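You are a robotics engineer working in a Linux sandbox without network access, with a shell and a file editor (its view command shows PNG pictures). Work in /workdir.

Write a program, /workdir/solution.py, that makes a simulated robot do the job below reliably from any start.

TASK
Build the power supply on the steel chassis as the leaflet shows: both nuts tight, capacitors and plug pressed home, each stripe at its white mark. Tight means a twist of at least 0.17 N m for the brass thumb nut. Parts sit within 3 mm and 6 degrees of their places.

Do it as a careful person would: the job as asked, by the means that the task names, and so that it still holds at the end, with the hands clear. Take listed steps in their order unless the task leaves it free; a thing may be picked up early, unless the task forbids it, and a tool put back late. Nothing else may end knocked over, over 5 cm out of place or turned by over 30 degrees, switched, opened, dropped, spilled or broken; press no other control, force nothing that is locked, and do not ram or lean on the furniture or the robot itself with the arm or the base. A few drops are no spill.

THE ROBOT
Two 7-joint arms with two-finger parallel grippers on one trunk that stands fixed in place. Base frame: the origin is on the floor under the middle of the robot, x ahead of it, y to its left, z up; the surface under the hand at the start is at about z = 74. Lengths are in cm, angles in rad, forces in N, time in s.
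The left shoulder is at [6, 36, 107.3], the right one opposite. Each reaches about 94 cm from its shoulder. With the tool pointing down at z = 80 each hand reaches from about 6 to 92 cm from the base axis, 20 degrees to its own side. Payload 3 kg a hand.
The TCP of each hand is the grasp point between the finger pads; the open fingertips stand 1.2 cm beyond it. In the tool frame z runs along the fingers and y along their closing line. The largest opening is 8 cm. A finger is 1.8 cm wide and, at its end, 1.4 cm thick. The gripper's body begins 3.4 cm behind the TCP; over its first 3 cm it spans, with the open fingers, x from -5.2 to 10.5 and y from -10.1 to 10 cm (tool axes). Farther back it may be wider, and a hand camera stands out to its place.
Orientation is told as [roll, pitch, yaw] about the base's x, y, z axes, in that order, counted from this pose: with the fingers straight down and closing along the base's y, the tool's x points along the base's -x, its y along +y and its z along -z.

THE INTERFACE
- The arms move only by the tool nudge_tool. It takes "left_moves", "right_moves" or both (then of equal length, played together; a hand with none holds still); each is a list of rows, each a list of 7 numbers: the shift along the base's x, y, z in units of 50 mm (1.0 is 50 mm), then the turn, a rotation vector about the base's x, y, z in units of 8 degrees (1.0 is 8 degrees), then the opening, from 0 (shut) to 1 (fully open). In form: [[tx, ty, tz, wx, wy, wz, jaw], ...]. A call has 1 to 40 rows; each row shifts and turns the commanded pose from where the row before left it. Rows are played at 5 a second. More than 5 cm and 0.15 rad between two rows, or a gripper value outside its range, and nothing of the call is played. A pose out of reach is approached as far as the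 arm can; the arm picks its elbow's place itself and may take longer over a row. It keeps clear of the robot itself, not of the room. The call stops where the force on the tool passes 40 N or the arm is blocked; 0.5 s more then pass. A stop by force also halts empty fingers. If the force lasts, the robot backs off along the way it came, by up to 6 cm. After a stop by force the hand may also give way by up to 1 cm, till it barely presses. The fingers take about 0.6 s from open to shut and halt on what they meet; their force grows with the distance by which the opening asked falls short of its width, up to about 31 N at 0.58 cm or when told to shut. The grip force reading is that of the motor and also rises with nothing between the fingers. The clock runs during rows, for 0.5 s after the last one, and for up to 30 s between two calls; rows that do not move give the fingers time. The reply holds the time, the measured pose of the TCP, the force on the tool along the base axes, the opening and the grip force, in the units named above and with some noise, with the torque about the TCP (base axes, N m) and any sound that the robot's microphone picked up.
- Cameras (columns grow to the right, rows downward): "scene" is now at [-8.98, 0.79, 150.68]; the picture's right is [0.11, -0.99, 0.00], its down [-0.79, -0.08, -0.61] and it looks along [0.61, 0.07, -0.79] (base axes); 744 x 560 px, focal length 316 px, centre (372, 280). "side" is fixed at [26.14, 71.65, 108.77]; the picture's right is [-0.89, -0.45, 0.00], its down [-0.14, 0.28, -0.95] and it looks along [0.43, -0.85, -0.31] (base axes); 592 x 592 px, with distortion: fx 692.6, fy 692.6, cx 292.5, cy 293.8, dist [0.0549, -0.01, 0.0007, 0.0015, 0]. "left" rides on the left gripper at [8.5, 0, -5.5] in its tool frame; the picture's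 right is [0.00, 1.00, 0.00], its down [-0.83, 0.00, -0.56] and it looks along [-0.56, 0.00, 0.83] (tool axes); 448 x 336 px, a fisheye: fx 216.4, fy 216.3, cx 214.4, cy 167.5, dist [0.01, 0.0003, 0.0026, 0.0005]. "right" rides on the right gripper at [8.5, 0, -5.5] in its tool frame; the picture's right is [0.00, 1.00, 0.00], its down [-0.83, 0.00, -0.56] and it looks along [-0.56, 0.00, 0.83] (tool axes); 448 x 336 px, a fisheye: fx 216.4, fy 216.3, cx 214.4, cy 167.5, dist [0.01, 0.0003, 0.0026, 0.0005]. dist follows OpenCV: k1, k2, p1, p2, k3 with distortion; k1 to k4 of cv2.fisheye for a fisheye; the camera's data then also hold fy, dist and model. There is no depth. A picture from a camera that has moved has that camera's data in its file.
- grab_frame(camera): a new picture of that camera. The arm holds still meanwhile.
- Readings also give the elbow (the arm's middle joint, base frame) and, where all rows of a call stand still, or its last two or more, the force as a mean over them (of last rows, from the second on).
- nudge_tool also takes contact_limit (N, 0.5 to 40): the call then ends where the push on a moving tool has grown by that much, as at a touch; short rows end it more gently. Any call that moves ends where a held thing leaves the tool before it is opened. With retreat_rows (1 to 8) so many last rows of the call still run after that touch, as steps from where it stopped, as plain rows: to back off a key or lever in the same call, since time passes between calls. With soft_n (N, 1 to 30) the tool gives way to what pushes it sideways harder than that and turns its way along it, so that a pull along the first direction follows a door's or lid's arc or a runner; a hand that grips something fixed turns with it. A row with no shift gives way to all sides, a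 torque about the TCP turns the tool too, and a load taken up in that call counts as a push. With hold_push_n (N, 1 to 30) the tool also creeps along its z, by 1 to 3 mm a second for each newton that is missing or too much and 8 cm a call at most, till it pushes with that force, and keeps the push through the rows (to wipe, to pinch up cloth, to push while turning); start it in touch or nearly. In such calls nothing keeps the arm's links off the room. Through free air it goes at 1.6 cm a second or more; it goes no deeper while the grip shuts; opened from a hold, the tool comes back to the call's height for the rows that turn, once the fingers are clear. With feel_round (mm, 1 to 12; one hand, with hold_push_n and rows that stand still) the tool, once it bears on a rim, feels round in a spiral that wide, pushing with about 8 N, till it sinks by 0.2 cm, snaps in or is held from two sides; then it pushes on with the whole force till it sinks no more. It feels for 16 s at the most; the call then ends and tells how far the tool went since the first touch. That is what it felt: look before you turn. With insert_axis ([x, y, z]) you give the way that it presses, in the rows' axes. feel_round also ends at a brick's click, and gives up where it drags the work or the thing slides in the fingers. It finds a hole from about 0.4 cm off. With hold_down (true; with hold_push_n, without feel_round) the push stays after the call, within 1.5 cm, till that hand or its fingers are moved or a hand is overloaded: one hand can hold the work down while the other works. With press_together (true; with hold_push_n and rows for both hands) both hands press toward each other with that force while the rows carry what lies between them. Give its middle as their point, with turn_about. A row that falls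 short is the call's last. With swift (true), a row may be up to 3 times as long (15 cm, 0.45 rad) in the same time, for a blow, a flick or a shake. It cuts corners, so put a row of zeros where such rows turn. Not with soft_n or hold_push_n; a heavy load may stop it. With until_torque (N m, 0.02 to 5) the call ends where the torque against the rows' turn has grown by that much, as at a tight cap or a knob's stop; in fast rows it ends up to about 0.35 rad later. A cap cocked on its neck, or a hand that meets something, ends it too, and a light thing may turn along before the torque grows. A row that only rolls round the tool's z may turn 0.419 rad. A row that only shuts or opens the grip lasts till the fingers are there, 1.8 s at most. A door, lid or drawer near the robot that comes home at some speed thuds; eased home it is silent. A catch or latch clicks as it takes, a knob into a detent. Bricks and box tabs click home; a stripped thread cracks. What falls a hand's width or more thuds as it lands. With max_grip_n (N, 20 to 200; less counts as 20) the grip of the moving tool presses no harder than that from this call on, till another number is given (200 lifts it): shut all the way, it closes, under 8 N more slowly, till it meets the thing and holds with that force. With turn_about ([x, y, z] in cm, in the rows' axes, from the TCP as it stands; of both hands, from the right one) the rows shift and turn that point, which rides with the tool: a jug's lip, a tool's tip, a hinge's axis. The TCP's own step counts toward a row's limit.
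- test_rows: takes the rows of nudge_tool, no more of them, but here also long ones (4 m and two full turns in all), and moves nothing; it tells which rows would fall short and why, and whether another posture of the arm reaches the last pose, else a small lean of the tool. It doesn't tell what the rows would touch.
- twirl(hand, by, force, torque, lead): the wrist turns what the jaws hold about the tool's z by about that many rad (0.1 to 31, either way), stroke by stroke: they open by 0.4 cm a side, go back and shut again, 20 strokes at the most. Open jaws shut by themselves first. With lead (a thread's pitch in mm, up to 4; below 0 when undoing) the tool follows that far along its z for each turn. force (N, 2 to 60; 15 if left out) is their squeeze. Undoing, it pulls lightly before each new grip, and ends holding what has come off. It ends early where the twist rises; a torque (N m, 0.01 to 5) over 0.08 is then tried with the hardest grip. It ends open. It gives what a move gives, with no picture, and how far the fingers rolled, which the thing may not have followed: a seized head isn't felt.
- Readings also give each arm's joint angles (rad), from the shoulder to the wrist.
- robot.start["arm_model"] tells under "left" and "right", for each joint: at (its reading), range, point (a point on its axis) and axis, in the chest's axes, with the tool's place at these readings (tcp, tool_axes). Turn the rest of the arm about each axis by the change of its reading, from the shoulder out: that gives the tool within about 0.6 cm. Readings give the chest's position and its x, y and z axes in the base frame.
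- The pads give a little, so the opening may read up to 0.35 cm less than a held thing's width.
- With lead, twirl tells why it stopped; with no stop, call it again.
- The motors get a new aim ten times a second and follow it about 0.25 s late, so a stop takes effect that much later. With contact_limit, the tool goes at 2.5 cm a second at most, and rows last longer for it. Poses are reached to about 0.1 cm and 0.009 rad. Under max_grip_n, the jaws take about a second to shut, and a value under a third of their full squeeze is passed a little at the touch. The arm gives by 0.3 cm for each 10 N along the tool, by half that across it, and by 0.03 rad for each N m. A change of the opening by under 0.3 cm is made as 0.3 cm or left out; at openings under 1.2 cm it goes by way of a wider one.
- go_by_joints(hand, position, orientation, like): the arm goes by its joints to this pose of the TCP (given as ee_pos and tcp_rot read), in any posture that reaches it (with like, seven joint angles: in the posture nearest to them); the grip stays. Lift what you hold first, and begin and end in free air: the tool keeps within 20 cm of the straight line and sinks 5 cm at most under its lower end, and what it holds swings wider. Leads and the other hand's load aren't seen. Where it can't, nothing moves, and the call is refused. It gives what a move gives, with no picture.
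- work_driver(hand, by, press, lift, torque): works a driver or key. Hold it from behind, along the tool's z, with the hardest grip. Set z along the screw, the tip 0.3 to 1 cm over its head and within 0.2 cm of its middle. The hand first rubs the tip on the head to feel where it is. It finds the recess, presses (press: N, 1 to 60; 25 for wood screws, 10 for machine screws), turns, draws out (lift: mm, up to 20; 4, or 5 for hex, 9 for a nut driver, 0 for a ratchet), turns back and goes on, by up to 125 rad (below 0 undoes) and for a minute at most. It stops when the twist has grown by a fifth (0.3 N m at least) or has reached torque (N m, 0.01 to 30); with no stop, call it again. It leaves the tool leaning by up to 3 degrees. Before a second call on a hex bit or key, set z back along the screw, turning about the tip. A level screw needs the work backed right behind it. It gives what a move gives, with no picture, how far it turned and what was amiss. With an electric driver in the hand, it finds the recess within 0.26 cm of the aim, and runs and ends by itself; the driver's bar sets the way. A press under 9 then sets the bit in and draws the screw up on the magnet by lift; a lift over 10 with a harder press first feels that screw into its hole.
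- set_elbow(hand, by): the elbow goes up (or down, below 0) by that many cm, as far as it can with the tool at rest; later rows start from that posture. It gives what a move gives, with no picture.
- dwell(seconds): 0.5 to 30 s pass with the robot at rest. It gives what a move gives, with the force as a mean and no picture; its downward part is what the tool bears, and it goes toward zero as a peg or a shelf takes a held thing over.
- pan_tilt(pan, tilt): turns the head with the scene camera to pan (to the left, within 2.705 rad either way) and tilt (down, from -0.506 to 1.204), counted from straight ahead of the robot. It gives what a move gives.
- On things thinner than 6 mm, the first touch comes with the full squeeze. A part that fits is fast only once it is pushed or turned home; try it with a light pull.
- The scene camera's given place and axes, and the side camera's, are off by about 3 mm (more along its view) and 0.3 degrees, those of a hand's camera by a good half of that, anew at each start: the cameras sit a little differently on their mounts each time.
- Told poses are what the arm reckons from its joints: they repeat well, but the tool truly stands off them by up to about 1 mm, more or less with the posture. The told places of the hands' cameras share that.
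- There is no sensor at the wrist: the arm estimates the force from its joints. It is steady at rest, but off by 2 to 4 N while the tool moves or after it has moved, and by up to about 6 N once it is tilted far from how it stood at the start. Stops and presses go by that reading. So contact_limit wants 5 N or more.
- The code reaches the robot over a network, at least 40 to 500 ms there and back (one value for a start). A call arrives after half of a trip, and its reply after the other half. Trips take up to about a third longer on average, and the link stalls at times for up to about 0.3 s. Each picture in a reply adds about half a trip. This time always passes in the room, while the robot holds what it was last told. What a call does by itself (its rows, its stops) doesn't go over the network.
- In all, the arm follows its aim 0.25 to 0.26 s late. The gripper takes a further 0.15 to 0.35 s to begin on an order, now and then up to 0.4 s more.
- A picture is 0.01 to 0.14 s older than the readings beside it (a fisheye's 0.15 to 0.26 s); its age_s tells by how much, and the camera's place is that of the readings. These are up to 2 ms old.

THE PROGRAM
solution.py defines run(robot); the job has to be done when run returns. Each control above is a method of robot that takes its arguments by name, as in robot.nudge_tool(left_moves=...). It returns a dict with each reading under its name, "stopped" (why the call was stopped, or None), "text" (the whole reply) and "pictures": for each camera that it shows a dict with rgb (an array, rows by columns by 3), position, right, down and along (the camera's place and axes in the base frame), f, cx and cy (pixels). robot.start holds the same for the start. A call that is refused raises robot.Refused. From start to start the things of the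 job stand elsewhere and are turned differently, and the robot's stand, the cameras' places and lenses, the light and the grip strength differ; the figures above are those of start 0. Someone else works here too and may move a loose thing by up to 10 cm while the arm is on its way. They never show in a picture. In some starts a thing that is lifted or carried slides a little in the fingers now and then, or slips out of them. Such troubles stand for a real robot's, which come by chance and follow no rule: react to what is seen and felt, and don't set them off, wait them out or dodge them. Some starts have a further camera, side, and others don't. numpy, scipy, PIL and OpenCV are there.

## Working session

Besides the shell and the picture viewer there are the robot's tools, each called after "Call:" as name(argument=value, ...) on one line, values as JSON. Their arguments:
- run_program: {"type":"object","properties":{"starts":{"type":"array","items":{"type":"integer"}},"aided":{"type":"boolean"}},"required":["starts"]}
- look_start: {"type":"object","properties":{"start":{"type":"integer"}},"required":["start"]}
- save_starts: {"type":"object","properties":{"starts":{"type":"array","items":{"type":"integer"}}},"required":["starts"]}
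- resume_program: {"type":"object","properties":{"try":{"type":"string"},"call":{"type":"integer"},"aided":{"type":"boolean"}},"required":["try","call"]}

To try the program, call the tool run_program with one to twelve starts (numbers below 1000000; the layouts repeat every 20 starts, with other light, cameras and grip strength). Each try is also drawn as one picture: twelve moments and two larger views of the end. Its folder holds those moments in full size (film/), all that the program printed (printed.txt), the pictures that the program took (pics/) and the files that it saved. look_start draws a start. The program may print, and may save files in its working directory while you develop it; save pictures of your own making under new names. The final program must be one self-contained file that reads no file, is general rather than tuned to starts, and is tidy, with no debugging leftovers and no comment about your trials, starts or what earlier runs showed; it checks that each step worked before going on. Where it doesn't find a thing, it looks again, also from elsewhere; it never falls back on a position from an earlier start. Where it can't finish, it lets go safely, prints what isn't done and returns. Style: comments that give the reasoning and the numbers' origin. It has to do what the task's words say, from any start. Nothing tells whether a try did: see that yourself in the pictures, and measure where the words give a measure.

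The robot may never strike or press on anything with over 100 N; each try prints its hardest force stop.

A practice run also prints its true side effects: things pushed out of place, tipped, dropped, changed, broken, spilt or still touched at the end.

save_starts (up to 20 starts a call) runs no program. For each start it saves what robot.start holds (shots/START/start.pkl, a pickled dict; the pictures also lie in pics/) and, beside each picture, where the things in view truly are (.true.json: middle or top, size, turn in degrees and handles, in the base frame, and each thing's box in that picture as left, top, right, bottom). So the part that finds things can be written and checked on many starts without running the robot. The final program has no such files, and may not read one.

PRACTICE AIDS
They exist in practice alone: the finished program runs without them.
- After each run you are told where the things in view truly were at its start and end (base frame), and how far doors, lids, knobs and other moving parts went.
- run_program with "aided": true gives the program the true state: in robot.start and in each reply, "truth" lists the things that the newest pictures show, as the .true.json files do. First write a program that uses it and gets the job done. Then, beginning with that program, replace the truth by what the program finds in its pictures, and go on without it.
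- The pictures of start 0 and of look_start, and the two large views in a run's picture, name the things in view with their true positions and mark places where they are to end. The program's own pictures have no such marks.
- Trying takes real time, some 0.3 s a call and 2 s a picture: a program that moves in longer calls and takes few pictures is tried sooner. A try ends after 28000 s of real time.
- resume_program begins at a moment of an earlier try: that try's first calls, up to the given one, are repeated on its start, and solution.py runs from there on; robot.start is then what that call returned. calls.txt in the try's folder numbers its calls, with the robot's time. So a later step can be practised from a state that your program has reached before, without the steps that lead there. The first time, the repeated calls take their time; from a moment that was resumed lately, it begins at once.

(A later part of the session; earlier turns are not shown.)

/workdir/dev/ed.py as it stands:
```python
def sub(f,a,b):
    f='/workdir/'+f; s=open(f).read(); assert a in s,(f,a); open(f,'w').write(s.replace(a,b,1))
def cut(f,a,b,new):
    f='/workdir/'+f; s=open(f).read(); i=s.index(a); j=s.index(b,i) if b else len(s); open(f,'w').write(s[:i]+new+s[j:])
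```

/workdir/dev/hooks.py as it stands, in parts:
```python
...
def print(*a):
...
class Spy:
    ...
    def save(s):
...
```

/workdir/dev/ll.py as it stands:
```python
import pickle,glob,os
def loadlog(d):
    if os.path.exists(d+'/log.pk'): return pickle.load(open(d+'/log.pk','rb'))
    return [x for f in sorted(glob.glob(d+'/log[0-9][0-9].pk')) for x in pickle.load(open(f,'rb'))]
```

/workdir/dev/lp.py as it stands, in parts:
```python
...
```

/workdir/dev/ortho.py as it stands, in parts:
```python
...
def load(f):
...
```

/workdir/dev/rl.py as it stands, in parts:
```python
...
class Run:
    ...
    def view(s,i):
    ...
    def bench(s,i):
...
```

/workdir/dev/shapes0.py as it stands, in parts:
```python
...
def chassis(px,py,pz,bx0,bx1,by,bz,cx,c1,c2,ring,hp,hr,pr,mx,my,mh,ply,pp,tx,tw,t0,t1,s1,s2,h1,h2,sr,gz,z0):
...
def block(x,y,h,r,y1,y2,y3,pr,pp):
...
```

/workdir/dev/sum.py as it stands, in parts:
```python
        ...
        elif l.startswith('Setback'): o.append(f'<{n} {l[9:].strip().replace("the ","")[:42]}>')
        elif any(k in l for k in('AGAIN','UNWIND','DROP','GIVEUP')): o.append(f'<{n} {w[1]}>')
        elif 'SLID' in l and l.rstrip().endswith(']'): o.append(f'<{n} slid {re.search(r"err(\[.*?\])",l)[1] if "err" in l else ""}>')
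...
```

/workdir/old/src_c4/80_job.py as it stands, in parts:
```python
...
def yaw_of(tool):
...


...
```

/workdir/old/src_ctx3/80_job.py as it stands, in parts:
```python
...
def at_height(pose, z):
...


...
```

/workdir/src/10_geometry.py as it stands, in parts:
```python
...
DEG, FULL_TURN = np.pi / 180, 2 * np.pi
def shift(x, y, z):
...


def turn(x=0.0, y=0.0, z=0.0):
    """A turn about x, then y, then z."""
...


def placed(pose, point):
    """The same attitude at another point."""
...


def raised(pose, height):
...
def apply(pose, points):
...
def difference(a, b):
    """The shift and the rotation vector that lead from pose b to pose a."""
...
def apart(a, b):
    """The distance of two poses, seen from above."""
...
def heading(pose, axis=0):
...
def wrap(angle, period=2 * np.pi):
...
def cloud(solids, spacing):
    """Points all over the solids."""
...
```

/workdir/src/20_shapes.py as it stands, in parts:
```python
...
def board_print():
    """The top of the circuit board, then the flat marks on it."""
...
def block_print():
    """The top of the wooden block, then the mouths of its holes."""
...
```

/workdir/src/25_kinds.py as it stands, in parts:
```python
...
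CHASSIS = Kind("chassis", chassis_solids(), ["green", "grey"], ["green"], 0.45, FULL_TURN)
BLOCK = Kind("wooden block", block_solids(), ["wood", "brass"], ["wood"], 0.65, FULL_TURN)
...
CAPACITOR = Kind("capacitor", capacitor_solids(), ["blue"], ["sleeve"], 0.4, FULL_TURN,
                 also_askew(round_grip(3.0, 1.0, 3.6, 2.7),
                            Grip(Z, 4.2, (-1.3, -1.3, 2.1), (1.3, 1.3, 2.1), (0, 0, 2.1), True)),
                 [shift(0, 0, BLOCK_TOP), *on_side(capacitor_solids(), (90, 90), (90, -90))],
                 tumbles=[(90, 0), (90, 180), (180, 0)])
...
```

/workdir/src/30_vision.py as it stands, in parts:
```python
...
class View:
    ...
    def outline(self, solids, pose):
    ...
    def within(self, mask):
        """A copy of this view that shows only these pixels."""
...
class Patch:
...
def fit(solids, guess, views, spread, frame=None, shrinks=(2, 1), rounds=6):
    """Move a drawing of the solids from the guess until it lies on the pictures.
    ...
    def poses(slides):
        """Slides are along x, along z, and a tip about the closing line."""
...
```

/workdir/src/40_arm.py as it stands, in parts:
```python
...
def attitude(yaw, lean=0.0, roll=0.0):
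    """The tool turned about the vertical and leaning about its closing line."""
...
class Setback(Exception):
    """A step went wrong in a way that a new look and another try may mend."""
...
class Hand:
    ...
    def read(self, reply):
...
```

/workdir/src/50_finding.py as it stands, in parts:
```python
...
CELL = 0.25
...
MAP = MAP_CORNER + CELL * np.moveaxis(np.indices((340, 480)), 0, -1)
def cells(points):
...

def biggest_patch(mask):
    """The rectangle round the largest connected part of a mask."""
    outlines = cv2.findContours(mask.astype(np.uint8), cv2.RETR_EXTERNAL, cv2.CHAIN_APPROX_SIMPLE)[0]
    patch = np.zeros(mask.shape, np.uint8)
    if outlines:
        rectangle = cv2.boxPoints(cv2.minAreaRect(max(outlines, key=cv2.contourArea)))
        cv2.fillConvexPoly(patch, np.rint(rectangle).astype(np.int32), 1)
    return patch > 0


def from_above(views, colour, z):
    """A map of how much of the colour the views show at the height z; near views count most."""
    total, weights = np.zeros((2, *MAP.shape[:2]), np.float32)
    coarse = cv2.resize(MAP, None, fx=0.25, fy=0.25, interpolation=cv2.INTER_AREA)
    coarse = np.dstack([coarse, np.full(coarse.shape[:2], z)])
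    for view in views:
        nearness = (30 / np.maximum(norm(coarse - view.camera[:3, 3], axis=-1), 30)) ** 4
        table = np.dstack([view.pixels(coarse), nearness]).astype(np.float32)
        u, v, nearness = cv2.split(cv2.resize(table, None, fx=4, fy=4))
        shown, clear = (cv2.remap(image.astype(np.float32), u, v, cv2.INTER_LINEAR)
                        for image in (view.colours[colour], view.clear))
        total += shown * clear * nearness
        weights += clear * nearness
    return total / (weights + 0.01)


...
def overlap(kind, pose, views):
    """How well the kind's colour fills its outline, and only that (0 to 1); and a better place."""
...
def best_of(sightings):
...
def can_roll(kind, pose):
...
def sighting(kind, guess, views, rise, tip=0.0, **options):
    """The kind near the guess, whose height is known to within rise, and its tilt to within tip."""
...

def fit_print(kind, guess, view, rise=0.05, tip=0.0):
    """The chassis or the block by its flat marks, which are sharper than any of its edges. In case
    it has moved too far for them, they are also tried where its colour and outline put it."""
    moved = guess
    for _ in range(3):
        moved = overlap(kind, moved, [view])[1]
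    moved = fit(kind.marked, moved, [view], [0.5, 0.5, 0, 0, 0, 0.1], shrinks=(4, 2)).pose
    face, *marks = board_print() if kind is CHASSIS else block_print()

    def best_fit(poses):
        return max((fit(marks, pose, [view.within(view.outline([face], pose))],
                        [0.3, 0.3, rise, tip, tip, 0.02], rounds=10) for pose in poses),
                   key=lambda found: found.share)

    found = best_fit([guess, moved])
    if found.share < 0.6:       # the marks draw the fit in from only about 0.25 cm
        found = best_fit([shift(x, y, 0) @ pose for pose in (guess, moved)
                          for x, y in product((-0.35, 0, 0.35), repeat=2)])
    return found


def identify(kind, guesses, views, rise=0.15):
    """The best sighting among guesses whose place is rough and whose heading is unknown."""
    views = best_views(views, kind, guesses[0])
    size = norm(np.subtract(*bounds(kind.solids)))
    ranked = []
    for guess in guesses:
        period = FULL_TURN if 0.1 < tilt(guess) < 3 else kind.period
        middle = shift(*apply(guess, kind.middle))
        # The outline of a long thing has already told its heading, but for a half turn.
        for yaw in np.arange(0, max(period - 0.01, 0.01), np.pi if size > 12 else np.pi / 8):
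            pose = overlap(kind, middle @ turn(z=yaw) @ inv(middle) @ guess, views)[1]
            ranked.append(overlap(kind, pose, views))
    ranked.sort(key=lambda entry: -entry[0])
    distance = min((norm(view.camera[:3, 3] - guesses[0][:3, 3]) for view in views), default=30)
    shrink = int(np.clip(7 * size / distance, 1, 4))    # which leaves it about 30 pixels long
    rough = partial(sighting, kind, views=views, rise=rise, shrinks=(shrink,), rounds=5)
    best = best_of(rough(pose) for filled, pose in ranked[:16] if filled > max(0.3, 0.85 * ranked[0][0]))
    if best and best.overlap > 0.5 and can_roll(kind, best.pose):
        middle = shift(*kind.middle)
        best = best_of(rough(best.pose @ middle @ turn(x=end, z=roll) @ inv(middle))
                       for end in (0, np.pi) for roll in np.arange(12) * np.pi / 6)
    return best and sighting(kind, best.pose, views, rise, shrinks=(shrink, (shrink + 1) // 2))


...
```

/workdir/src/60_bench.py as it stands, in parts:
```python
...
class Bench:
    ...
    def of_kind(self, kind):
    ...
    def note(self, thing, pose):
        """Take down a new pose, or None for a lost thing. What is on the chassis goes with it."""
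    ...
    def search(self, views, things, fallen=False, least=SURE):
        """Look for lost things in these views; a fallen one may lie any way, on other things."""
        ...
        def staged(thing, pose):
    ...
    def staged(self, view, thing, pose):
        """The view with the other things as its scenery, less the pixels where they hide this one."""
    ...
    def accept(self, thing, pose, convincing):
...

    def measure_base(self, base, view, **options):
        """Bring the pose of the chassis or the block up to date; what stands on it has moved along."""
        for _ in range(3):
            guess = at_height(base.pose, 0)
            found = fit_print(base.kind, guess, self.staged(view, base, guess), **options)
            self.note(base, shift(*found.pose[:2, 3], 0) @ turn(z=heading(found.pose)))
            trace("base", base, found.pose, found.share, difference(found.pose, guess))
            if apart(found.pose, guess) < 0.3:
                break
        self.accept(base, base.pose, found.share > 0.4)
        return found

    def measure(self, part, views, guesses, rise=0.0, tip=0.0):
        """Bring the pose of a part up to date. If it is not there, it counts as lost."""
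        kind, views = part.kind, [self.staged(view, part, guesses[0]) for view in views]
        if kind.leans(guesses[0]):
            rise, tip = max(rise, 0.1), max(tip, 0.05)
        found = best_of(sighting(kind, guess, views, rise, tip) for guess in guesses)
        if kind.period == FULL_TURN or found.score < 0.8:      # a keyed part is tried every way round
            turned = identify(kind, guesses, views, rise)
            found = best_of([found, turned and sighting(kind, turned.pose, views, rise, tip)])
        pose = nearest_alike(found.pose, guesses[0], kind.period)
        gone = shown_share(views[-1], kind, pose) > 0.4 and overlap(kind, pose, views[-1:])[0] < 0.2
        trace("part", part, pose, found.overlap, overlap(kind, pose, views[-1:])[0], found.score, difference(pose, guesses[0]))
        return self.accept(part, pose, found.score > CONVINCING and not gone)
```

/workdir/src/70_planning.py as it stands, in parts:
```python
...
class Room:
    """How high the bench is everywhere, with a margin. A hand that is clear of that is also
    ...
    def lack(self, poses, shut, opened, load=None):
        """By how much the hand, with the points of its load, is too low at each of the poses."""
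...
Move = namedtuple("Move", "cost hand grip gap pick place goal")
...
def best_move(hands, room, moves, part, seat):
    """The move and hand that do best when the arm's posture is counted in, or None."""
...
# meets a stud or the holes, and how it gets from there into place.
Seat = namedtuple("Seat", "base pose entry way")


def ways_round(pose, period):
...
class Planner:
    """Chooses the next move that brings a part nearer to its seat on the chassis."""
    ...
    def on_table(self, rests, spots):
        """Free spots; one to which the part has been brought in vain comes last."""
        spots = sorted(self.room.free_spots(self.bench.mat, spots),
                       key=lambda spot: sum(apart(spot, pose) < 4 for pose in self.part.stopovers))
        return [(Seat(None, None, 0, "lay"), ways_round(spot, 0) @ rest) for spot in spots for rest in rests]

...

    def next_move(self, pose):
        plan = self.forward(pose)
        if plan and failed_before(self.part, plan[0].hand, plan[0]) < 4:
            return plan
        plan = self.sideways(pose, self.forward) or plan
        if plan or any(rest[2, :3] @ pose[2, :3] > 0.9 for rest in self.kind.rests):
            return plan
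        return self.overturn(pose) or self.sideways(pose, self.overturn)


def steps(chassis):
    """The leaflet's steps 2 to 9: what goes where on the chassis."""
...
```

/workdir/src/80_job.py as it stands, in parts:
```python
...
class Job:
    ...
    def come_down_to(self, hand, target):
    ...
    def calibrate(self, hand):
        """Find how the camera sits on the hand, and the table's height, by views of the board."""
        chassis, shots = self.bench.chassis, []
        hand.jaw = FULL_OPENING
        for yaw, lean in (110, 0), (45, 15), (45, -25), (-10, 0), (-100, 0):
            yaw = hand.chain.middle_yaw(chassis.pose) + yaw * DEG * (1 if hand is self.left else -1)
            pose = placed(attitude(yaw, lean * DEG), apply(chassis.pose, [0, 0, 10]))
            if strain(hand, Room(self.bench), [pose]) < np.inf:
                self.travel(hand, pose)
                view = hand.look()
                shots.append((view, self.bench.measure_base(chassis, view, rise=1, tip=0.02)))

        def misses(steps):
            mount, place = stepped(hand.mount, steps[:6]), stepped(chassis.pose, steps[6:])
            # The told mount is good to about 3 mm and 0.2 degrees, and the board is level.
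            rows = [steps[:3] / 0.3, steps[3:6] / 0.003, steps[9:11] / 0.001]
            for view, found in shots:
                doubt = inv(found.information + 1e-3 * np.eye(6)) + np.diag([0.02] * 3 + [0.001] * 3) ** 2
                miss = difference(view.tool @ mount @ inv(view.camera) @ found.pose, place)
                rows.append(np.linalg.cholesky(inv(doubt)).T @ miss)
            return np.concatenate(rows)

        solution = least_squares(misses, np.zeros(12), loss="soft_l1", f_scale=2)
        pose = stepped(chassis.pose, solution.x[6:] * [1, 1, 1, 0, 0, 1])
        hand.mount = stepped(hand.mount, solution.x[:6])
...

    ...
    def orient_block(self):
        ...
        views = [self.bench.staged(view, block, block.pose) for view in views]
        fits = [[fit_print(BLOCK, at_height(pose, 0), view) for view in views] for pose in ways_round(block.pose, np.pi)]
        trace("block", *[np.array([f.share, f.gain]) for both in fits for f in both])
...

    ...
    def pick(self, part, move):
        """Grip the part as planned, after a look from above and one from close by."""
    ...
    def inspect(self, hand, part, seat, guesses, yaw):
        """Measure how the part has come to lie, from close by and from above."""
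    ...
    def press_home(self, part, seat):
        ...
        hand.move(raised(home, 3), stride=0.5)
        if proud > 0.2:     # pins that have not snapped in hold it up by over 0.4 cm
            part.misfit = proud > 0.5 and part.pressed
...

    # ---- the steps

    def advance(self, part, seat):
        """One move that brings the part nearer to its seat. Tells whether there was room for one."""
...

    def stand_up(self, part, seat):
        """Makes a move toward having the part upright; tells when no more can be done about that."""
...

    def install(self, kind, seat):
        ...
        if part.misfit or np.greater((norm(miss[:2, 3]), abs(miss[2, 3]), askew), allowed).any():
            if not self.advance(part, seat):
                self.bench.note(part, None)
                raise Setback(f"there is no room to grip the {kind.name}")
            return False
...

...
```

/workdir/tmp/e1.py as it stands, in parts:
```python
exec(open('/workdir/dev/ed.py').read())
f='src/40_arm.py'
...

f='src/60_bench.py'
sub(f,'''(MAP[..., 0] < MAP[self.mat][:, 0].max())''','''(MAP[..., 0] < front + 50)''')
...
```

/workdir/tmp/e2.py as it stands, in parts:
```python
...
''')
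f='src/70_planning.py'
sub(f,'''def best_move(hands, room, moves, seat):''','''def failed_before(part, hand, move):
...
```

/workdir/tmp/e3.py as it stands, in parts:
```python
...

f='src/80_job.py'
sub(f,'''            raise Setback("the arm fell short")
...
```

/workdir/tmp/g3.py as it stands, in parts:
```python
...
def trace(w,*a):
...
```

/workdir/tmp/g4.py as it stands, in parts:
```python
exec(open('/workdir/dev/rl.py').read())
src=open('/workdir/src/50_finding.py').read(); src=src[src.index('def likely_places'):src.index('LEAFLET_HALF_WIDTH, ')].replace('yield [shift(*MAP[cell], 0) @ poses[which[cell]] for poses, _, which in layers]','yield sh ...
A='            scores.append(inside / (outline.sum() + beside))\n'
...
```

View /workdir/tmp/m.png

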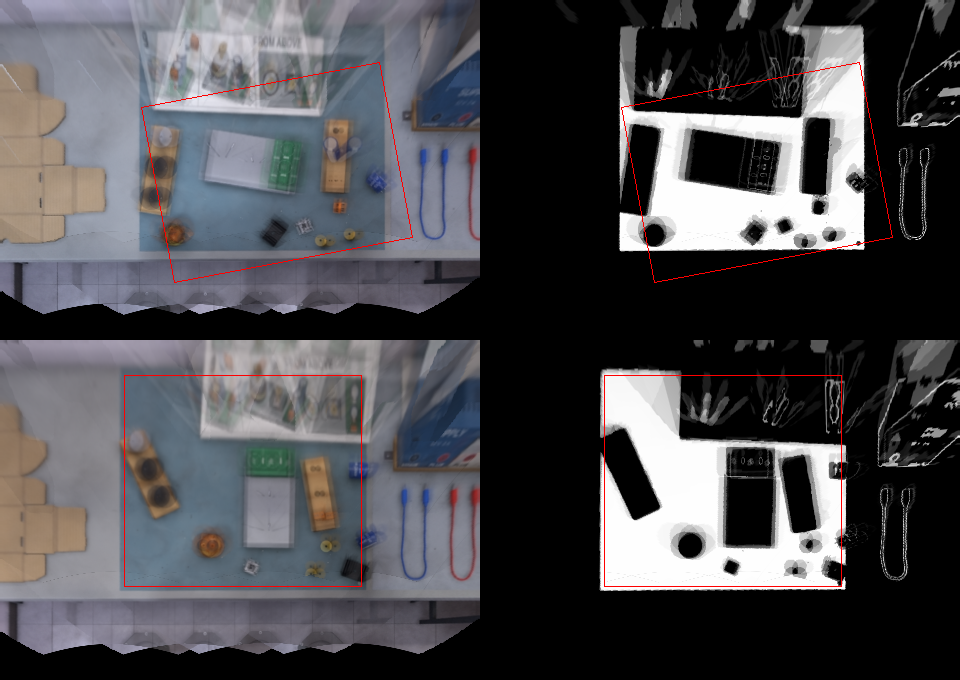

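```bash
cd /workdir; python3 - <<'E'
exec(open('dev/ed.py').read())
cut('src/50_finding.py','def biggest_patch','def from_above','''def biggest_patch(mask):
    """The rectangle round the largest connected part of a mask; the robot stands square to the table."""
    patch = np.zeros(mask.shape, bool)
    parts = cv2.connectedComponentsWithStats(mask.astype(np.uint8))[2][1:]
    if len(parts):
        left, top, width, height, _ = parts[parts[:, cv2.CC_STAT_AREA].argmax()]
        patch[top:top + height, left:left + width] = True
    return patch


''')
E
rm runs/021*/map.pk
cat > tmp/g6.py <<'E'
# chassis measurement, all 'base chassi' views, guess = truth + offset
exec(open('/workdir/dev/rl.py').read())
rng=np.random.default_rng(0); sig=float(sys.argv[2]); E=[]
for d in sorted(glob.glob('/workdir/runs/021*'))[int(sys.argv[1])::2]:
    R=Run(d); txt=open(d+'/out.txt').read(); ids=sorted({int(n) for n in re.findall(r'#(\d+) base chassi',txt)}); first=int(re.search(r'#(\d+) pins on',txt)[1]); o=[]
    for i in [i for i in ids if (i>first if len(sys.argv)<4 else 90<i<first and i%3==0)]:
        b=R.bench(i); T=b.chassis.pose.copy()
        for t in b.things: t.last_seen=t.pose
        todo=steps(b.chassis)
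        for K,seat in todo:
            for t in b.of_kind(K):
                if t.pose is not None and norm((T@seat.pose-t.pose)[:3,3])<.25: t.seat=seat.pose
        b.note(b.chassis,shift(*rng.normal(0,sig,2),0)@T@turn(z=rng.normal(0,sig/20))); t0=time.time()
        try: b.measure_base(b.chassis,R.view(i)); e=(inv(T)@b.chassis.pose)[:2,3]
        except Setback: e=np.array([9,9])
        E.append([*abs(e),time.time()-t0])
        if norm(e)>.25: o.append(f'{i}:{e.round(2)}')
    print(d[-7:],*o)
print(len(E),np.median(E,0))
E
python3 tmp/g6.py 0 .1 & python3 tmp/g6.py 1 .1; wait
```

```text
start25 718:[ 0.06 -1.93] 721:[ 0.05 -0.27]
start27
start30
start26
start29
start32
start34
start41
41 [0.038 0.022 0.667]Traceback (most recent call last):
  File "/workdir/tmp/g6.py", line 5, in <module>
    R=Run(d); txt=open(d+'/out.txt').read(); ids=sorted({int(n) for n in re.findall(r'#(\d+) base chassi',txt)}); first=int(re.search(r'#(\d+) pins on',txt)[1]); o=[]
                                                                                                                            ~~~~~~~~~~~~~~~~~~~~~~~~~~~~~~~~^^^
TypeError: 'NoneType' object is not subscriptable
```

```bash
cd /workdir; python3 - <<'E'
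exec(open('dev/ed.py').read())
cut('src/50_finding.py','def fit_print','def identify','''def fit_print(kind, guess, view, rise=0.05, tip=0.0):
    """The chassis or the block: first by its outline, then by its flat marks, which are sharper
    than any of its edges but may be hidden. In case it has moved far, its colour gives a second guess."""
    def best_fit(solids, poses, seen_in, spread, **options):
        return max((fit(solids, pose, [seen_in(pose)], spread, **options) for pose in poses),
                   key=lambda found: found.share - 0.1 * apart(found.pose, poses[0]))

    moved = guess
    for _ in range(3):
        moved = overlap(kind, moved, [view])[1]
    rough = best_fit(kind.solids, [guess, moved], lambda _: view, [0.5, 0.5, 0, 0, 0, 0.1], shrinks=(4, 2)).pose
    face, *marks = board_print() if kind is CHASSIS else block_print()
    by_marks = partial(best_fit, marks, seen_in=lambda pose: view.within(view.outline([face], pose)),
                       spread=[0.3, 0.3, rise, tip, tip, 0.02], rounds=10)
    found = by_marks([rough, guess])
    if found.share < 0.6:       # the marks draw the fit in from only about 0.25 cm
        found = by_marks([shift(x, y, 0) @ pose for pose in (rough, guess)
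                          for x, y in product((0, -0.35, 0.35), repeat=2)])
    return found


''')
sub('tmp/g6.py',"first=int(re.search(r'#(\\d+) pins on',txt)[1])","first=int((re.search(r'#(\\d+) pins on',txt) or [0,9999])[1])")
E
for s in .1 .5; do python3 tmp/g6.py 0 $s | tr '\n' ' ' > tmp/a0.txt & python3 tmp/g6.py 1 $s | tr '\n' ' '; wait; cat tmp/a0.txt; echo; done;  python3 tmp/g6.py 0 .5 a | tr '\n' ' ' > tmp/a0.txt & python3 tmp/g6.py 1 .5 a| tr '\n' ' '; wait; cat tmp/a0.txt
```

```text
start26 start29 start32 start34 start41 41 [0.039 0.024 0.811] start25 718:[ 0.07 -0.35] 721:[ 0.05 -0.29] start27 start30 start33 start36 33 [0.041 0.044 0.803] 
start26 594:[-0.65 -1.78] start29 start32 727:[9 9] start34 start41 41 [0.048 0.027 1.868] start25 679:[ 0.74 -0.76] 718:[ 0.06 -1.57] 721:[-0.72 -0.46] start27 start30 start33 start36 33 [0.041 0.047 1.745] 
start26 start29 start32 start34 start41 34 [0.031 0.028 1.387] start25 start27 start30 start33 start36 32 [0.046 0.03  1.698] 
```

```bash
cd /workdir; cat > tmp/g7.py <<'E'
exec(open('/workdir/dev/rl.py').read())
_f=fit
def fit(s,g,v,*a,**k):
    r=_f(s,g,v,*a,**k); I=r.information[:2,:2]; print('  ',len(s),(inv(T)@g)[:2,3].round(2),'->',(inv(T)@r.pose)[:2,3].round(2),'%.2f %.0f'%(r.share,r.gain),(np.linalg.eigvalsh(I+1e-3*np.eye(2))**-.5).round(3)); return r
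for d,i,off in (25,718,(.05,-.1)),(25,718,(.3,-.6)),(25,679,(.6,-.5)),(25,688,(0,0)):
    R=Run(f'/workdir/runs/021_start{d}'); b=R.bench(i); T=b.chassis.pose.copy()
    for t in b.things: t.last_seen=t.pose
    b.note(b.chassis,T@shift(*off,0)); print(i); fit_print(CHASSIS,b.chassis.pose,b.staged(R.view(i),b.chassis,b.chassis.pose))
E
python3 tmp/g7.py | head -40
```

```text
718
   4 [ 0.05 -0.1 ] -> [ 0.03 -0.1 ] 0.75 2676 [0.013 0.012]
   4 [ 0.07 -0.16] -> [ 0.03 -0.1 ] 0.75 2677 [0.013 0.012]
   22 [ 0.03 -0.1 ] -> [ 0.06 -0.35] 0.83 602 [0.048 0.005]
   22 [ 0.05 -0.1 ] -> [ 0.07 -0.36] 0.83 603 [0.049 0.005]
718
   4 [ 0.3 -0.6] -> [ 0.03 -0.11] 0.61 2710 [0.014 0.012]
   4 [-0.19 -0.38] -> [ 0.03 -0.11] 0.61 2711 [0.014 0.012]
   22 [ 0.03 -0.11] -> [ 0.07 -0.81] 0.53 369 [0.068 0.01 ]
   22 [ 0.3 -0.6] -> [ 0.36 -0.96] 0.44 421 [0.048 0.008]
   22 [ 0.03 -0.11] -> [ 0.07 -0.81] 0.53 369 [0.068 0.01 ]
   22 [0.1  0.23] -> [0.07 0.11] 0.49 531 [0.021 0.007]
   22 [-0.05 -0.45] -> [ 0.06 -1.06] 0.59 379 [0.091 0.01 ]
   22 [ 0.37 -0.18] -> [ 0.38 -0.38] 0.30 320 [0.035 0.007]
   22 [0.44 0.16] -> [ 0.37 -0.32] 0.20 207 [0.033 0.007]
   22 [ 0.3  -0.53] -> [ 0.36 -0.83] 0.41 401 [0.048 0.007]
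   22 [-0.32 -0.04] -> [-0.25  0.04] 0.02 20 [0.021 0.011]
   22 [-0.24  0.3 ] -> [-0.23  0.06] 0.01 15 [0.02  0.009]
   22 [-0.39 -0.38] -> [-0.32 -0.81] 0.22 223 [0.03  0.008]
   22 [ 0.3 -0.6] -> [ 0.36 -0.96] 0.44 421 [0.048 0.008]
   22 [ 0.37 -0.26] -> [ 0.38 -0.45] 0.33 344 [0.037 0.007]
   22 [ 0.23 -0.94] -> [ 0.06 -1.33] 0.57 336 [0.096 0.008]
   22 [ 0.64 -0.67] -> [ 0.73 -0.48] 0.53 595 [0.04  0.006]
   22 [ 0.72 -0.33] -> [ 0.73 -0.37] 0.46 545 [0.042 0.007]
   22 [ 0.57 -1.02] -> [ 0.73 -0.71] 0.57 611 [0.048 0.006]
   22 [-0.04 -0.53] -> [ 0.06 -1.06] 0.62 396 [0.094 0.009]
   22 [ 0.03 -0.18] -> [ 0.07 -1.01] 0.56 362 [0.085 0.01 ]
   22 [-0.12 -0.87] -> [ 0.06 -1.31] 0.65 382 [0.086 0.008]
679
   4 [ 0.6 -0.5] -> [ 0.03 -0.05] 0.62 3049 [0.013 0.012]
   4 [-0.5   0.01] -> [ 0.03 -0.05] 0.62 3045 [0.013 0.012]
   22 [ 0.03 -0.05] -> [ 0.07 -0.34] 0.41 385 [0.05  0.011]
   22 [ 0.6 -0.5] -> [ 0.74 -0.43] 0.55 725 [0.044 0.005]
   22 [ 0.03 -0.05] -> [ 0.07 -0.34] 0.41 385 [0.05  0.011]
   22 [0.1  0.29] -> [ 0.07 -0.31] 0.32 306 [0.05  0.012]
   22 [-0.04 -0.4 ] -> [ 0.06 -0.73] 0.42 352 [0.052 0.011]
   22 [ 0.37 -0.12] -> [ 0.42 -0.23] 0.31 386 [0.037 0.007]
   22 [0.44 0.22] -> [ 0.43 -0.05] 0.23 309 [0.036 0.007]
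   22 [ 0.31 -0.46] -> [ 0.39 -0.62] 0.38 445 [0.046 0.009]
   22 [-0.31  0.01] -> [-0.35  0.12] 0.32 425 [0.016 0.008]
```

```bash
cd /workdir; cat > tmp/g8.py <<'E'
exec(open('/workdir/dev/rl.py').read())
rng=np.random.default_rng(0); E=[]
for d in sorted(glob.glob('/workdir/runs/021*'))[int(sys.argv[1])::2]:
    R=Run(d); txt=open(d+'/out.txt').read()
    for i,w in sorted({(int(n),w) for n,w in re.findall(r'#(\d+) base (\w+)',txt)}):
        if w=='chassi' and i%2: continue
        b=R.bench(i); base=b.chassis if w=='chassi' else b.block; T=base.pose.copy(); K=base.kind
        if any(t.pose is not None and t.pose[2,3]>6 for t in b.things): continue
        v=b.staged(R.view(i),base,T); g=shift(*rng.normal(0,.3,2),0)@T@turn(z=rng.normal(0,.02))
        r=fit(K.solids,g,[v],[.5,.5,0,0,0,.1],shrinks=(4,2))
        face,*marks=board_print() if K is CHASSIS else block_print()
        f=fit(marks,r.pose,[v.within(v.outline([face],r.pose))],[.3,.3,.05,0,0,.02],rounds=10)
        E.append([K is CHASSIS,int(d[-2:]),i,*(inv(f.pose)@r.pose)[:2,3],wrap(heading(r.pose)-heading(f.pose))/DEG,*(inv(T)@r.pose)[:2,3],r.share,f.share,(np.linalg.eigvalsh(f.information[:2,:2]+1e-3*np.eye(2))**-.5)[0]])
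np.save(f'/workdir/tmp/g8_{sys.argv[1]}',E)
E
python3 tmp/g8.py 0 & python3 tmp/g8.py 1; wait; python3 - <<'E'
import numpy as np
np.set_printoptions(precision=3,suppress=True,linewidth=200)
E=np.vstack([np.load(f'/workdir/tmp/g8_{i}.npy') for i in(0,1)])
for k in 1,0:
    e=E[E[:,0]==k]; print(len(e)); print(np.quantile(e[:,3:],[0,.05,.25,.5,.75,.95,1],axis=0)); print(e[(abs(e[:,3:5]).max(1)>.15)|(e[:,9]<.6)][:8,1:])
E
```

```text
174
[[-0.431 -0.116 -0.847 -0.442 -0.169  0.131  0.759  0.003]
 [-0.112 -0.064 -0.402 -0.127 -0.113  0.3    0.826  0.004]
 [-0.062 -0.017 -0.14  -0.071 -0.049  0.354  0.876  0.004]
 [-0.041  0.004  0.037 -0.032 -0.009  0.421  0.896  0.004]
 [-0.023  0.019  0.19   0.018  0.04   0.504  0.914  0.006]
 [ 0.013  0.039  0.325  0.065  0.101  0.676  0.929  0.015]
 [ 0.053  0.15   0.517  0.116  0.166  0.767  0.949  0.043]]
[[ 25.    320.     -0.173  -0.061  -0.26   -0.076   0.026   0.388   0.873   0.005]
 [ 25.    364.     -0.166  -0.051  -0.194  -0.118  -0.033   0.408   0.889   0.005]
 [ 36.     76.     -0.256  -0.064  -0.638  -0.184  -0.069   0.371   0.897   0.005]
 [ 36.    128.     -0.431   0.027   0.09   -0.442   0.006   0.131   0.874   0.004]
 [ 26.     56.     -0.154   0.15    0.107  -0.083   0.165   0.264   0.893   0.006]]
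20
[[-0.06  -0.042 -0.163 -0.112 -0.064  0.569 -0.625  0.007]
 [-0.041 -0.035 -0.061 -0.056 -0.061  0.695  0.11   0.007]
 [-0.005 -0.023 -0.031 -0.016 -0.035  0.853  0.91   0.008]
 [ 0.01  -0.015  0.073  0.01  -0.004  0.879  0.921  0.01 ]
 [ 0.03   0.064  0.113  0.04   0.051  0.891  0.932  0.012]
 [ 0.052  0.152  0.218  0.106  0.429  0.931  0.949  0.045]
 [ 0.212  0.193  0.305  0.149  1.305  0.955  0.95   0.077]]
[[ 36.    601.      0.212   0.122   0.305  -0.012   0.383   0.569   0.148   0.077]
 [ 34.    548.     -0.06    0.193   0.213   0.013   1.305   0.702  -0.625   0.044]]
```

```bash
cd /workdir; python3 - <<'E'
exec(open('dev/ed.py').read())
cut('src/50_finding.py','def fit_print','def identify','''def fit_outline(kind, guess, view):
    """The chassis or the block to about 1 mm. In case it has moved far, its colour gives a second guess."""
    moved = guess
    for _ in range(3):
        moved = overlap(kind, moved, [view])[1]
    fits = (fit(kind.solids, pose, [view], [0.5, 0.5, 0, 0, 0, 0.1], shrinks=(4, 2)) for pose in (guess, moved))
    return max(fits, key=lambda found: found.gain).pose


def fit_print(kind, guess, view, spread=(0.04, 0.04, 0.05, 0, 0, 0.02)):
    """The same by its flat marks, which are sharper than any of its edges. As far as the parts
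    hide them, it keeps to the guess."""
    def near(pose):
        return fit(marks, pose, [view.within(view.outline([face], pose))], spread, rounds=10)

    face, *marks = board_print() if kind is CHASSIS else block_print()
    found = near(guess)
    if found.share < 0.6:       # the marks draw the fit in from only about 0.25 cm
        found = max((near(shift(x, y, 0) @ guess) for x, y in product((-0.35, 0, 0.35), repeat=2)),
                    key=lambda found: found.gain)
    return found


''')
cut('src/60_bench.py','    def measure_base','    def measure(self','''    def measure_base(self, base, view, **options):
        """Bring the pose of the chassis or the block up to date; what stands on it has moved along."""
        for _ in range(3):
            guess = at_height(base.pose, 0)
            self.note(base, fit_outline(base.kind, guess, self.staged(view, base, guess)))
            if apart(base.pose, guess) < 0.3:
                break
        found = fit_print(base.kind, base.pose, self.staged(view, base, base.pose), **options)
        trace("base", base, found.pose, found.share, difference(found.pose, guess))
        self.accept(base, shift(*found.pose[:2, 3], 0) @ turn(z=heading(found.pose)), found.share > 0.4)
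        return found

''')
sub('src/80_job.py','view, rise=1, tip=0.02)','view, spread=[0.3, 0.3, 1, 0.02, 0.02, 0.02])')
sub('src/80_job.py','''        fits = [[fit_print(BLOCK, at_height(pose, 0), view) for view in views] for pose in ways_round(block.pose, np.pi)]''','''        fits = [[fit_print(BLOCK, fit_outline(BLOCK, pose, view), view) for view in views]
                for pose in ways_round(at_height(block.pose, 0), np.pi)]''')
E
for s in .5; do python3 tmp/g6.py 0 $s | tr '\n' ' ' > tmp/a0.txt & python3 tmp/g6.py 1 $s | tr '\n' ' '; wait; cat tmp/a0.txt; echo; done;  python3 tmp/g6.py 0 1 a | tr '\n' ' ' > tmp/a0.txt & python3 tmp/g6.py 1 1 a| tr '\n' ' '; wait; cat tmp/a0.txt; echo; grep -h '#601 base' runs/021_start36/out.txt; grep -h '#548 base' runs/021_start34/out.txt; python3 dev/lp.py runs/021_start36 601; cp tmp/m.png tmp/ma.png; python3 dev/lp.py runs/021_start34 548; python3 -c "
import cv2,numpy as np; cv2.imwrite('tmp/m.png',np.hstack([cv2.imread('tmp/ma.png'),cv2.imread('tmp/m.png')]))"
```

```text
start26 start29 start32 start34 start41 41 [0.039 0.028 1.032] start25 start27 start30 start33 start36 33 [0.041 0.041 1.093] 
start26 start29 start32 start34 start41 34 [0.031 0.028 0.974] start25 start27 start30 start33 start36 32 [0.048 0.029 1.157] 
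#601 base wooden [60.55 -19.62 .69] err[-.05 -.02 -.01] y-79 0.93 [.02 -.10 -.01 .00 -.00 .00]
#548 base wooden [60.53 -19.71 .69] err[.03 -.01 -.01] y-80 0.92 [-.03 .09 -.01 -.00 -.00 -.00]
```

View /workdir/tmp/m.png

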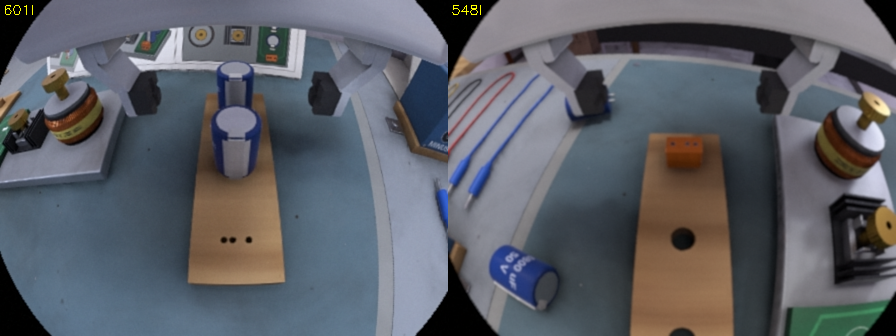

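```bash
cd /workdir; python3 - <<'E'
exec(open('dev/ed.py').read())
sub('src/50_finding.py','def fit_print(kind, guess, view,','def fit_print(kind, guesses, view,')
sub('src/50_finding.py','it keeps to the guess."""','it keeps to the first guess."""')
sub('src/50_finding.py','found = near(guess)','found = near(guesses[0])')
sub('src/50_finding.py','''        found = max((near(shift(x, y, 0) @ guess) for x, y in product((-0.35, 0, 0.35), repeat=2)),
                    key=lambda found: found.gain)''','''        steps = -0.35, 0, 0.35
        found = max((near(shift(x, y, 0) @ guess) for x, y, guess in product(steps, steps, guesses)),
                    key=lambda found: found.gain)''')
sub('src/60_bench.py','''        for _ in range(3):
            guess = at_height(base.pose, 0)
            self.note(base, fit_outline(base.kind, guess, self.staged(view, base, guess)))
            if apart(base.pose, guess) < 0.3:
                break
        found = fit_print(base.kind, base.pose, self''','''        guess = at_height(base.pose, 0)
        self.note(base, fit_outline(base.kind, guess, self.staged(view, base, guess)))
        if apart(base.pose, guess) > 0.3:
            self.note(base, fit_outline(base.kind, base.pose, self.staged(view, base, base.pose)))
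        found = fit_print(base.kind, [base.pose, guess], self''')
sub('src/80_job.py','fit_print(BLOCK, fit_outline(BLOCK, pose, view), view)','fit_print(BLOCK, [fit_outline(BLOCK, pose, view), pose], view)')
E
cat > tmp/g9.py <<'E'
exec(open('/workdir/dev/rl.py').read())
rng=np.random.default_rng(0)
for d in sorted(glob.glob('/workdir/runs/021*'))[int(sys.argv[1])::2]:
    R=Run(d); txt=open(d+'/out.txt').read(); o=[]
    for i in sorted({int(n) for n in re.findall(r'#(\d+) base wood',txt)}):
      e=[]
      for s in .1,.3,.6,1.5:
        b=R.bench(i); T=b.block.pose.copy(); b.block.pose=shift(*rng.normal(0,s,2),0)@T@turn(z=rng.normal(0,s/15))
        try: b.measure_base(b.block,R.view(i)); e.append(apart(T,b.block.pose))
        except Setback: e.append(9)
      o.append(f'{i}:{np.round(e,2)}' if max(e)>.2 else 'ok')
    print(d[-7:],*o)
    # cap ends
    o=[]
    for i in sorted({int(n) for n in re.findall(r'#(\d+) part capaci.* t90',txt)}):
        b=R.bench(i); v=R.view(i); c=min(b.of_kind(CAPACITOR),key=lambda t:apart(t.pose,v.camera)); T=c.pose; V=[b.staged(v,c,T)]; m=shift(*CAPACITOR.middle); sc=[]
        for end in 0,np.pi:
            r=best_of(sighting(CAPACITOR,T@m@turn(x=end,z=roll)@inv(m),V,0,shrinks=(2,),rounds=5) for roll in np.arange(12)*np.pi/6); sc.append(sighting(CAPACITOR,r.pose,V,0).score)
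        o.append(sc[1]/sc[0])
    print('   flip ratio',np.sort(o).round(2))
E
python3 tmp/g9.py 0 > tmp/a0.txt & python3 tmp/g9.py 1; wait; cat tmp/a0.txt
```

```text
start26 ok
   flip ratio []
start29 ok ok ok ok
   flip ratio [-0.    0.92  0.98  0.98  0.99  1.02  1.05  1.06  1.07  1.15  1.17  1.2   1.34  1.67  1.92]
start32 ok ok
   flip ratio [ 0.88  0.9   1.    1.05 19.03]
start34 ok ok ok
   flip ratio [0.39 0.45 0.47 0.57 0.72 0.79 0.99 0.99 1.03 1.04 1.35 2.71]
start41 ok ok
   flip ratio [0.6  0.66 0.78 0.96 0.98 1.07 2.09]
start25 ok ok
   flip ratio [0.57 0.67 0.8  0.83 0.85 0.89 0.91 0.95 1.   1.85]
start27 ok ok
   flip ratio [0.66 0.77 0.77 0.89 0.92 0.98 1.1  1.2  1.3  2.72]
start30 ok ok ok
   flip ratio [-1.36 -0.96  0.68  0.85  0.87  1.03  5.48]
start33
   flip ratio []
start36 ok
   flip ratio []
```

```bash
cd /workdir; grep -h -B1 'seated?' runs/0{19,20,21}*/out.txt | grep 'part \(capaci\|plug\)' | python3 -c "
import sys,re,numpy as np
E=[[ 'plug' in l,*map(float,re.search(r'err\[(.*?)\]',l)[1].split()),float(re.search(r'([\d.]+) \[[^\[]*$',l)[1])] for l in sys.stdin]; E=np.array(E)
for k in 0,1: print((E[:,0]==k).sum(),np.quantile(E[E[:,0]==k][:,1:],[0,.1,.5,.9,1],axis=0).round(2).T.tolist())"; grep -h ' wring ' runs/021*/out.txt | cut -c1-110
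```

```text
34 [[-0.12, -0.07, -0.02, 0.05, 0.13], [-0.17, -0.05, 0.02, 0.08, 0.11], [-0.06, -0.01, 0.03, 0.07, 0.11], [1.09, 1.25, 1.46, 1.73, 1.86]]
17 [[-0.12, -0.09, -0.02, 0.05, 0.1], [-0.08, -0.06, 0.01, 0.06, 0.11], [-0.65, -0.07, -0.01, 0.03, 0.04], [1.27, 1.54, 1.67, 1.78, 1.79]]
#352 wring 0.08 [.26 .26 .15 .32 .27 .20 .16 .13 .22 .19 .13 .21 .08]
#432 wring 0.06 [.28 .26 .17 .16 .31 .17 .27 .13 .15 .05 -.13 -.02 -.14]
#367 wring 0.07 [.38 .28 .38 .33 .48 .46]
#443 wring -0.01 [.34 .37 .44 .52 .45 .30]
#388 wring -0.07 [.35 .42 .44 .29 .32 .30]
#462 wring 0.10 [.38 .41 .38 .39 .29 .45]
#365 wring -0.10 [.35 .40 .44 .50 .52 .46]
#447 wring -0.02 [.24 .41 .39 .14 .30 .23 .18 .17 .09 .14 .21 -.09 -.03]
#415 wring 0.04 [.35 .37 .27 .20 .12 .09 .18 .12 .12 .06 -.07 -.08 -.18]
#508 wring -0.07 [.37 .31 .30 .26 .25 .20 .16 .13 .11 .05 .02 -.02 -.05]
#373 wring 0.05 [.14 .08 .28 .43 .44 .39]
#449 wring -0.01 [.26 .30 .26 .25 .43 .31]
#442 wring 0.05 [.19 .45 .20 .36 .29 .26]
#437 wring -0.02 [.17 .29 .32 .37 .41 .44]
#512 wring -0.13 [.31 .26 .39 .51 .48 .45]
#495 wring 0.01 [.17 .26 .36 .46 .31 .19]
#574 wring 0.03 [.30 .23 .32 .32 .30 .26 .29 .10 -.03 -.03 .12 -.01 .04]
#666 wring 0.07 [.44 .38 .34 .33 .65 .53]
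#751 wring 0.15 [.35 .30 .24 .22 .31 .25 .22 .36 .27 .25 .22 .19 .23]
```

```bash
cd /workdir; python3 - <<'E'
exec(open('dev/ed.py').read())
sub('src/60_bench.py','''            found = best_of([found, turned and sighting(kind, turned.pose, views, rise, tip)])
''','''            turned = turned and sighting(kind, turned.pose, views, rise, tip)
            # From above its lid, a lying capacitor shows neither lid nor pins.
            if turned and turned.score > found.score * (1.1 if can_roll(kind, found.pose) else 1):
                found = turned
''')
cut('src/80_job.py','        if proud > 0.2:     # pins','    # ---- the steps','''        part.misfit, part.pressed = proud > 0.5 and part.pressed, True
        self.inspect(hand, part, seat, [seat.base.pose @ seat.pose, part.pose], yaw_of(home))
        # Pins that have not snapped in hold it up by over 0.3 cm; touch and sight have to agree.
        if max(abs(proud), part.pose[2, 3] - seat.pose[2, 3]) > 0.2:
            raise Setback(f"the {part.kind.name} is not home yet")

''')
sub('src/70_planning.py','''    def next_move(self, pose):''','''    def shove(self, pose):
        """A push with the shut fingertips that brings a cornered part onto more level ground."""
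        points, heights = apply(pose, cloud(self.kind.solids, 0.4)), self.room.heights
        middle, with_part, moves = points.mean(0) * [1, 1, 0], Room(self.bench), []

        def blocked(step):
            return (heights[cells(points + step)] > points[:, 2] + 0.25).sum()

        for bearing, quarter in product(np.arange(24) * FULL_TURN / 24, range(4)):
            step = apply(turn(z=bearing), [CELL, 0, 0])
            tool = attitude(bearing + quarter * np.pi / 2)
            way = np.array([placed(tool, middle + n * step) for n in range(-32, 32)])
            lowest = self.room.lack(way, 0, 0)
            touch = (with_part.lack(way[:32], 0, 0) > lowest[:32] + 0.1).argmax()
            top = points[(points - middle) @ step < 0, 2].max()
            for count in (10, 16, 24) if touch > 1 else ():
                z, goal = lowest[touch - 2:touch + count + 1].max(), middle + count * step
                bite = top - (z - 1.22)
                if bite > 0.15 and max(blocked(n * step) for n in range(count)) == blocked(0) and self.bench.mat[cells(goal)]:
                    uneven = heights[norm(MAP - goal[:2], axis=-1) < 4.5].std()
                    # Away from the table's edge is safer, should the part roll on.
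                    cost = 5 * uneven - 2 * min(bite, 0.8) - 0.5 * np.cos(bearing)
                    moves.append(Move(cost, None, None, 0, raised(way[touch - 2], z), raised(way[touch + count], z), None))
        return best_move(self.hands, self.room, moves, self.part, TABLE_SEAT)

    def next_move(self, pose):''')
sub('src/70_planning.py','Seat = namedtuple("Seat", "base pose entry way")\n','Seat = namedtuple("Seat", "base pose entry way")\nTABLE_SEAT = Seat(None, None, 0, "lay")\n')
sub('src/70_planning.py','[(Seat(None, None, 0, "lay"), ways','[(TABLE_SEAT, ways')
sub('src/80_job.py','''            if not self.advance(part, seat):
                self.bench.note(part, None)
''','''            if not self.advance(part, seat):
                self.dislodge(part, seat)
''')
sub('src/80_job.py','''    def stand_up(self''','''    def dislodge(self, part, seat):
        """Push a part that no grip gets at, if there is room for that. It then has to be found anew."""
        move = Planner(self.bench, self.hands, part, seat).shove(part.pose)
        if move:
            trace("SHOVE", part, part.pose, move.pick[:3, 3], move.place[:3, 3])
            part.failures.append(move)
            move.hand.jaw = 0
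            self.come_down_to(move.hand, move.pick)
            move.hand.move(move.place, stride=0.25, contact_limit=10)
            move.hand.move(raised(move.hand.pose, 3), stride=0.5)
        self.bench.note(part, None)

    def stand_up(self''')
sub('dev/sum.py',"'GIVEUP')","'GIVEUP','SHOVE')")
E
cat tmp/p5.py
```

```text
# planner with a part fallen somewhere on its way
s=open('/workdir/tmp/p1.py').read(); exec(s[:s.index("def simulate")])
rng=np.random.default_rng(int(sys.argv[1])); ims=[]; only=sys.argv[2]
def fall(b,part,seat):
    h=b.heights(but=part); K=part.kind
    R=[r for r in K.rests if tilt(r)>1]+K.tumbles+([] if len(K.pins) else [np.eye(4)])
    for _ in range(400):
        u=rng.uniform(0,1); m=part.pose[:2,3]*u+(1-u)*(b.chassis.pose@seat.pose)[:2,3]+rng.normal(0,2.5,2); k=rng.integers(len(R))
        p=shift(*m,0)@turn(z=rng.uniform(0,7))@R[k]
        c=cells(apply(p,cloud(K.solids,.3)))
        if np.ptp(h[c])<=0.05 and p[0,3]>MAP[b.mat][:,0].min()-2: return raised(p,h[c].max()),k
    return None,0
def solve(b,hands,part,seat):
    o=''
    for i in range(6):
        pl=Planner(b,hands,part,seat).next_move(part.pose)
        if not pl: return o+'FAIL'
        part.pose=pl[0].goal; o+=pl[1].way[0]
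        if pl[1] is seat or pl[1].way=='stand': return o
    return o+'LOOP'
from collections import Counter
C=Counter()
for k in map(int,sys.argv[3:]):
    b,hands,foot,T=truthbench(k); S=steps(b.chassis)
    for kind,seat in S:
        part=[t for t in b.of_kind(kind) if t.seat is None][0]; p0=part.pose
        for n in range(2*(only=='all')+5*(kind.name[:3] in only)):
            part.pose=p0; p,r=fall(b,part,seat)
            if p is None: continue
            part.pose=p; o=solve(b,hands,part,seat); C[kind.name[:3]+str(round(tilt(p)/DEG))+':'+o]+=1
            if o[-4:] in('FAIL','LOOP'):
                im=hmap(b); i,j=cells(part.pose[:3,3]); i,j=339-int(i),479-int(j); cv2.circle(im,(j,i),18,(255,255,255),1); im=cv2.resize(np.pad(im,((60,60),(60,60),(0,0)))[i:i+120,j:j+120],None,fx=1.6,fy=1.6); cv2.putText(im,f'{k}{kind.name[:3]}{round(tilt(p)/DEG)}/{r} {o}',(2,12),0,.45,(255,255,255)); ims.append(im)
        part.seat=seat.pose; part.pose=b.chassis.pose@seat.pose
print(' '.join(f'{k}={v}' for k,v in sorted(C.items())))
if ims: tile(ims[:21],7,f'tmp/m{sys.argv[1]}.png')
```

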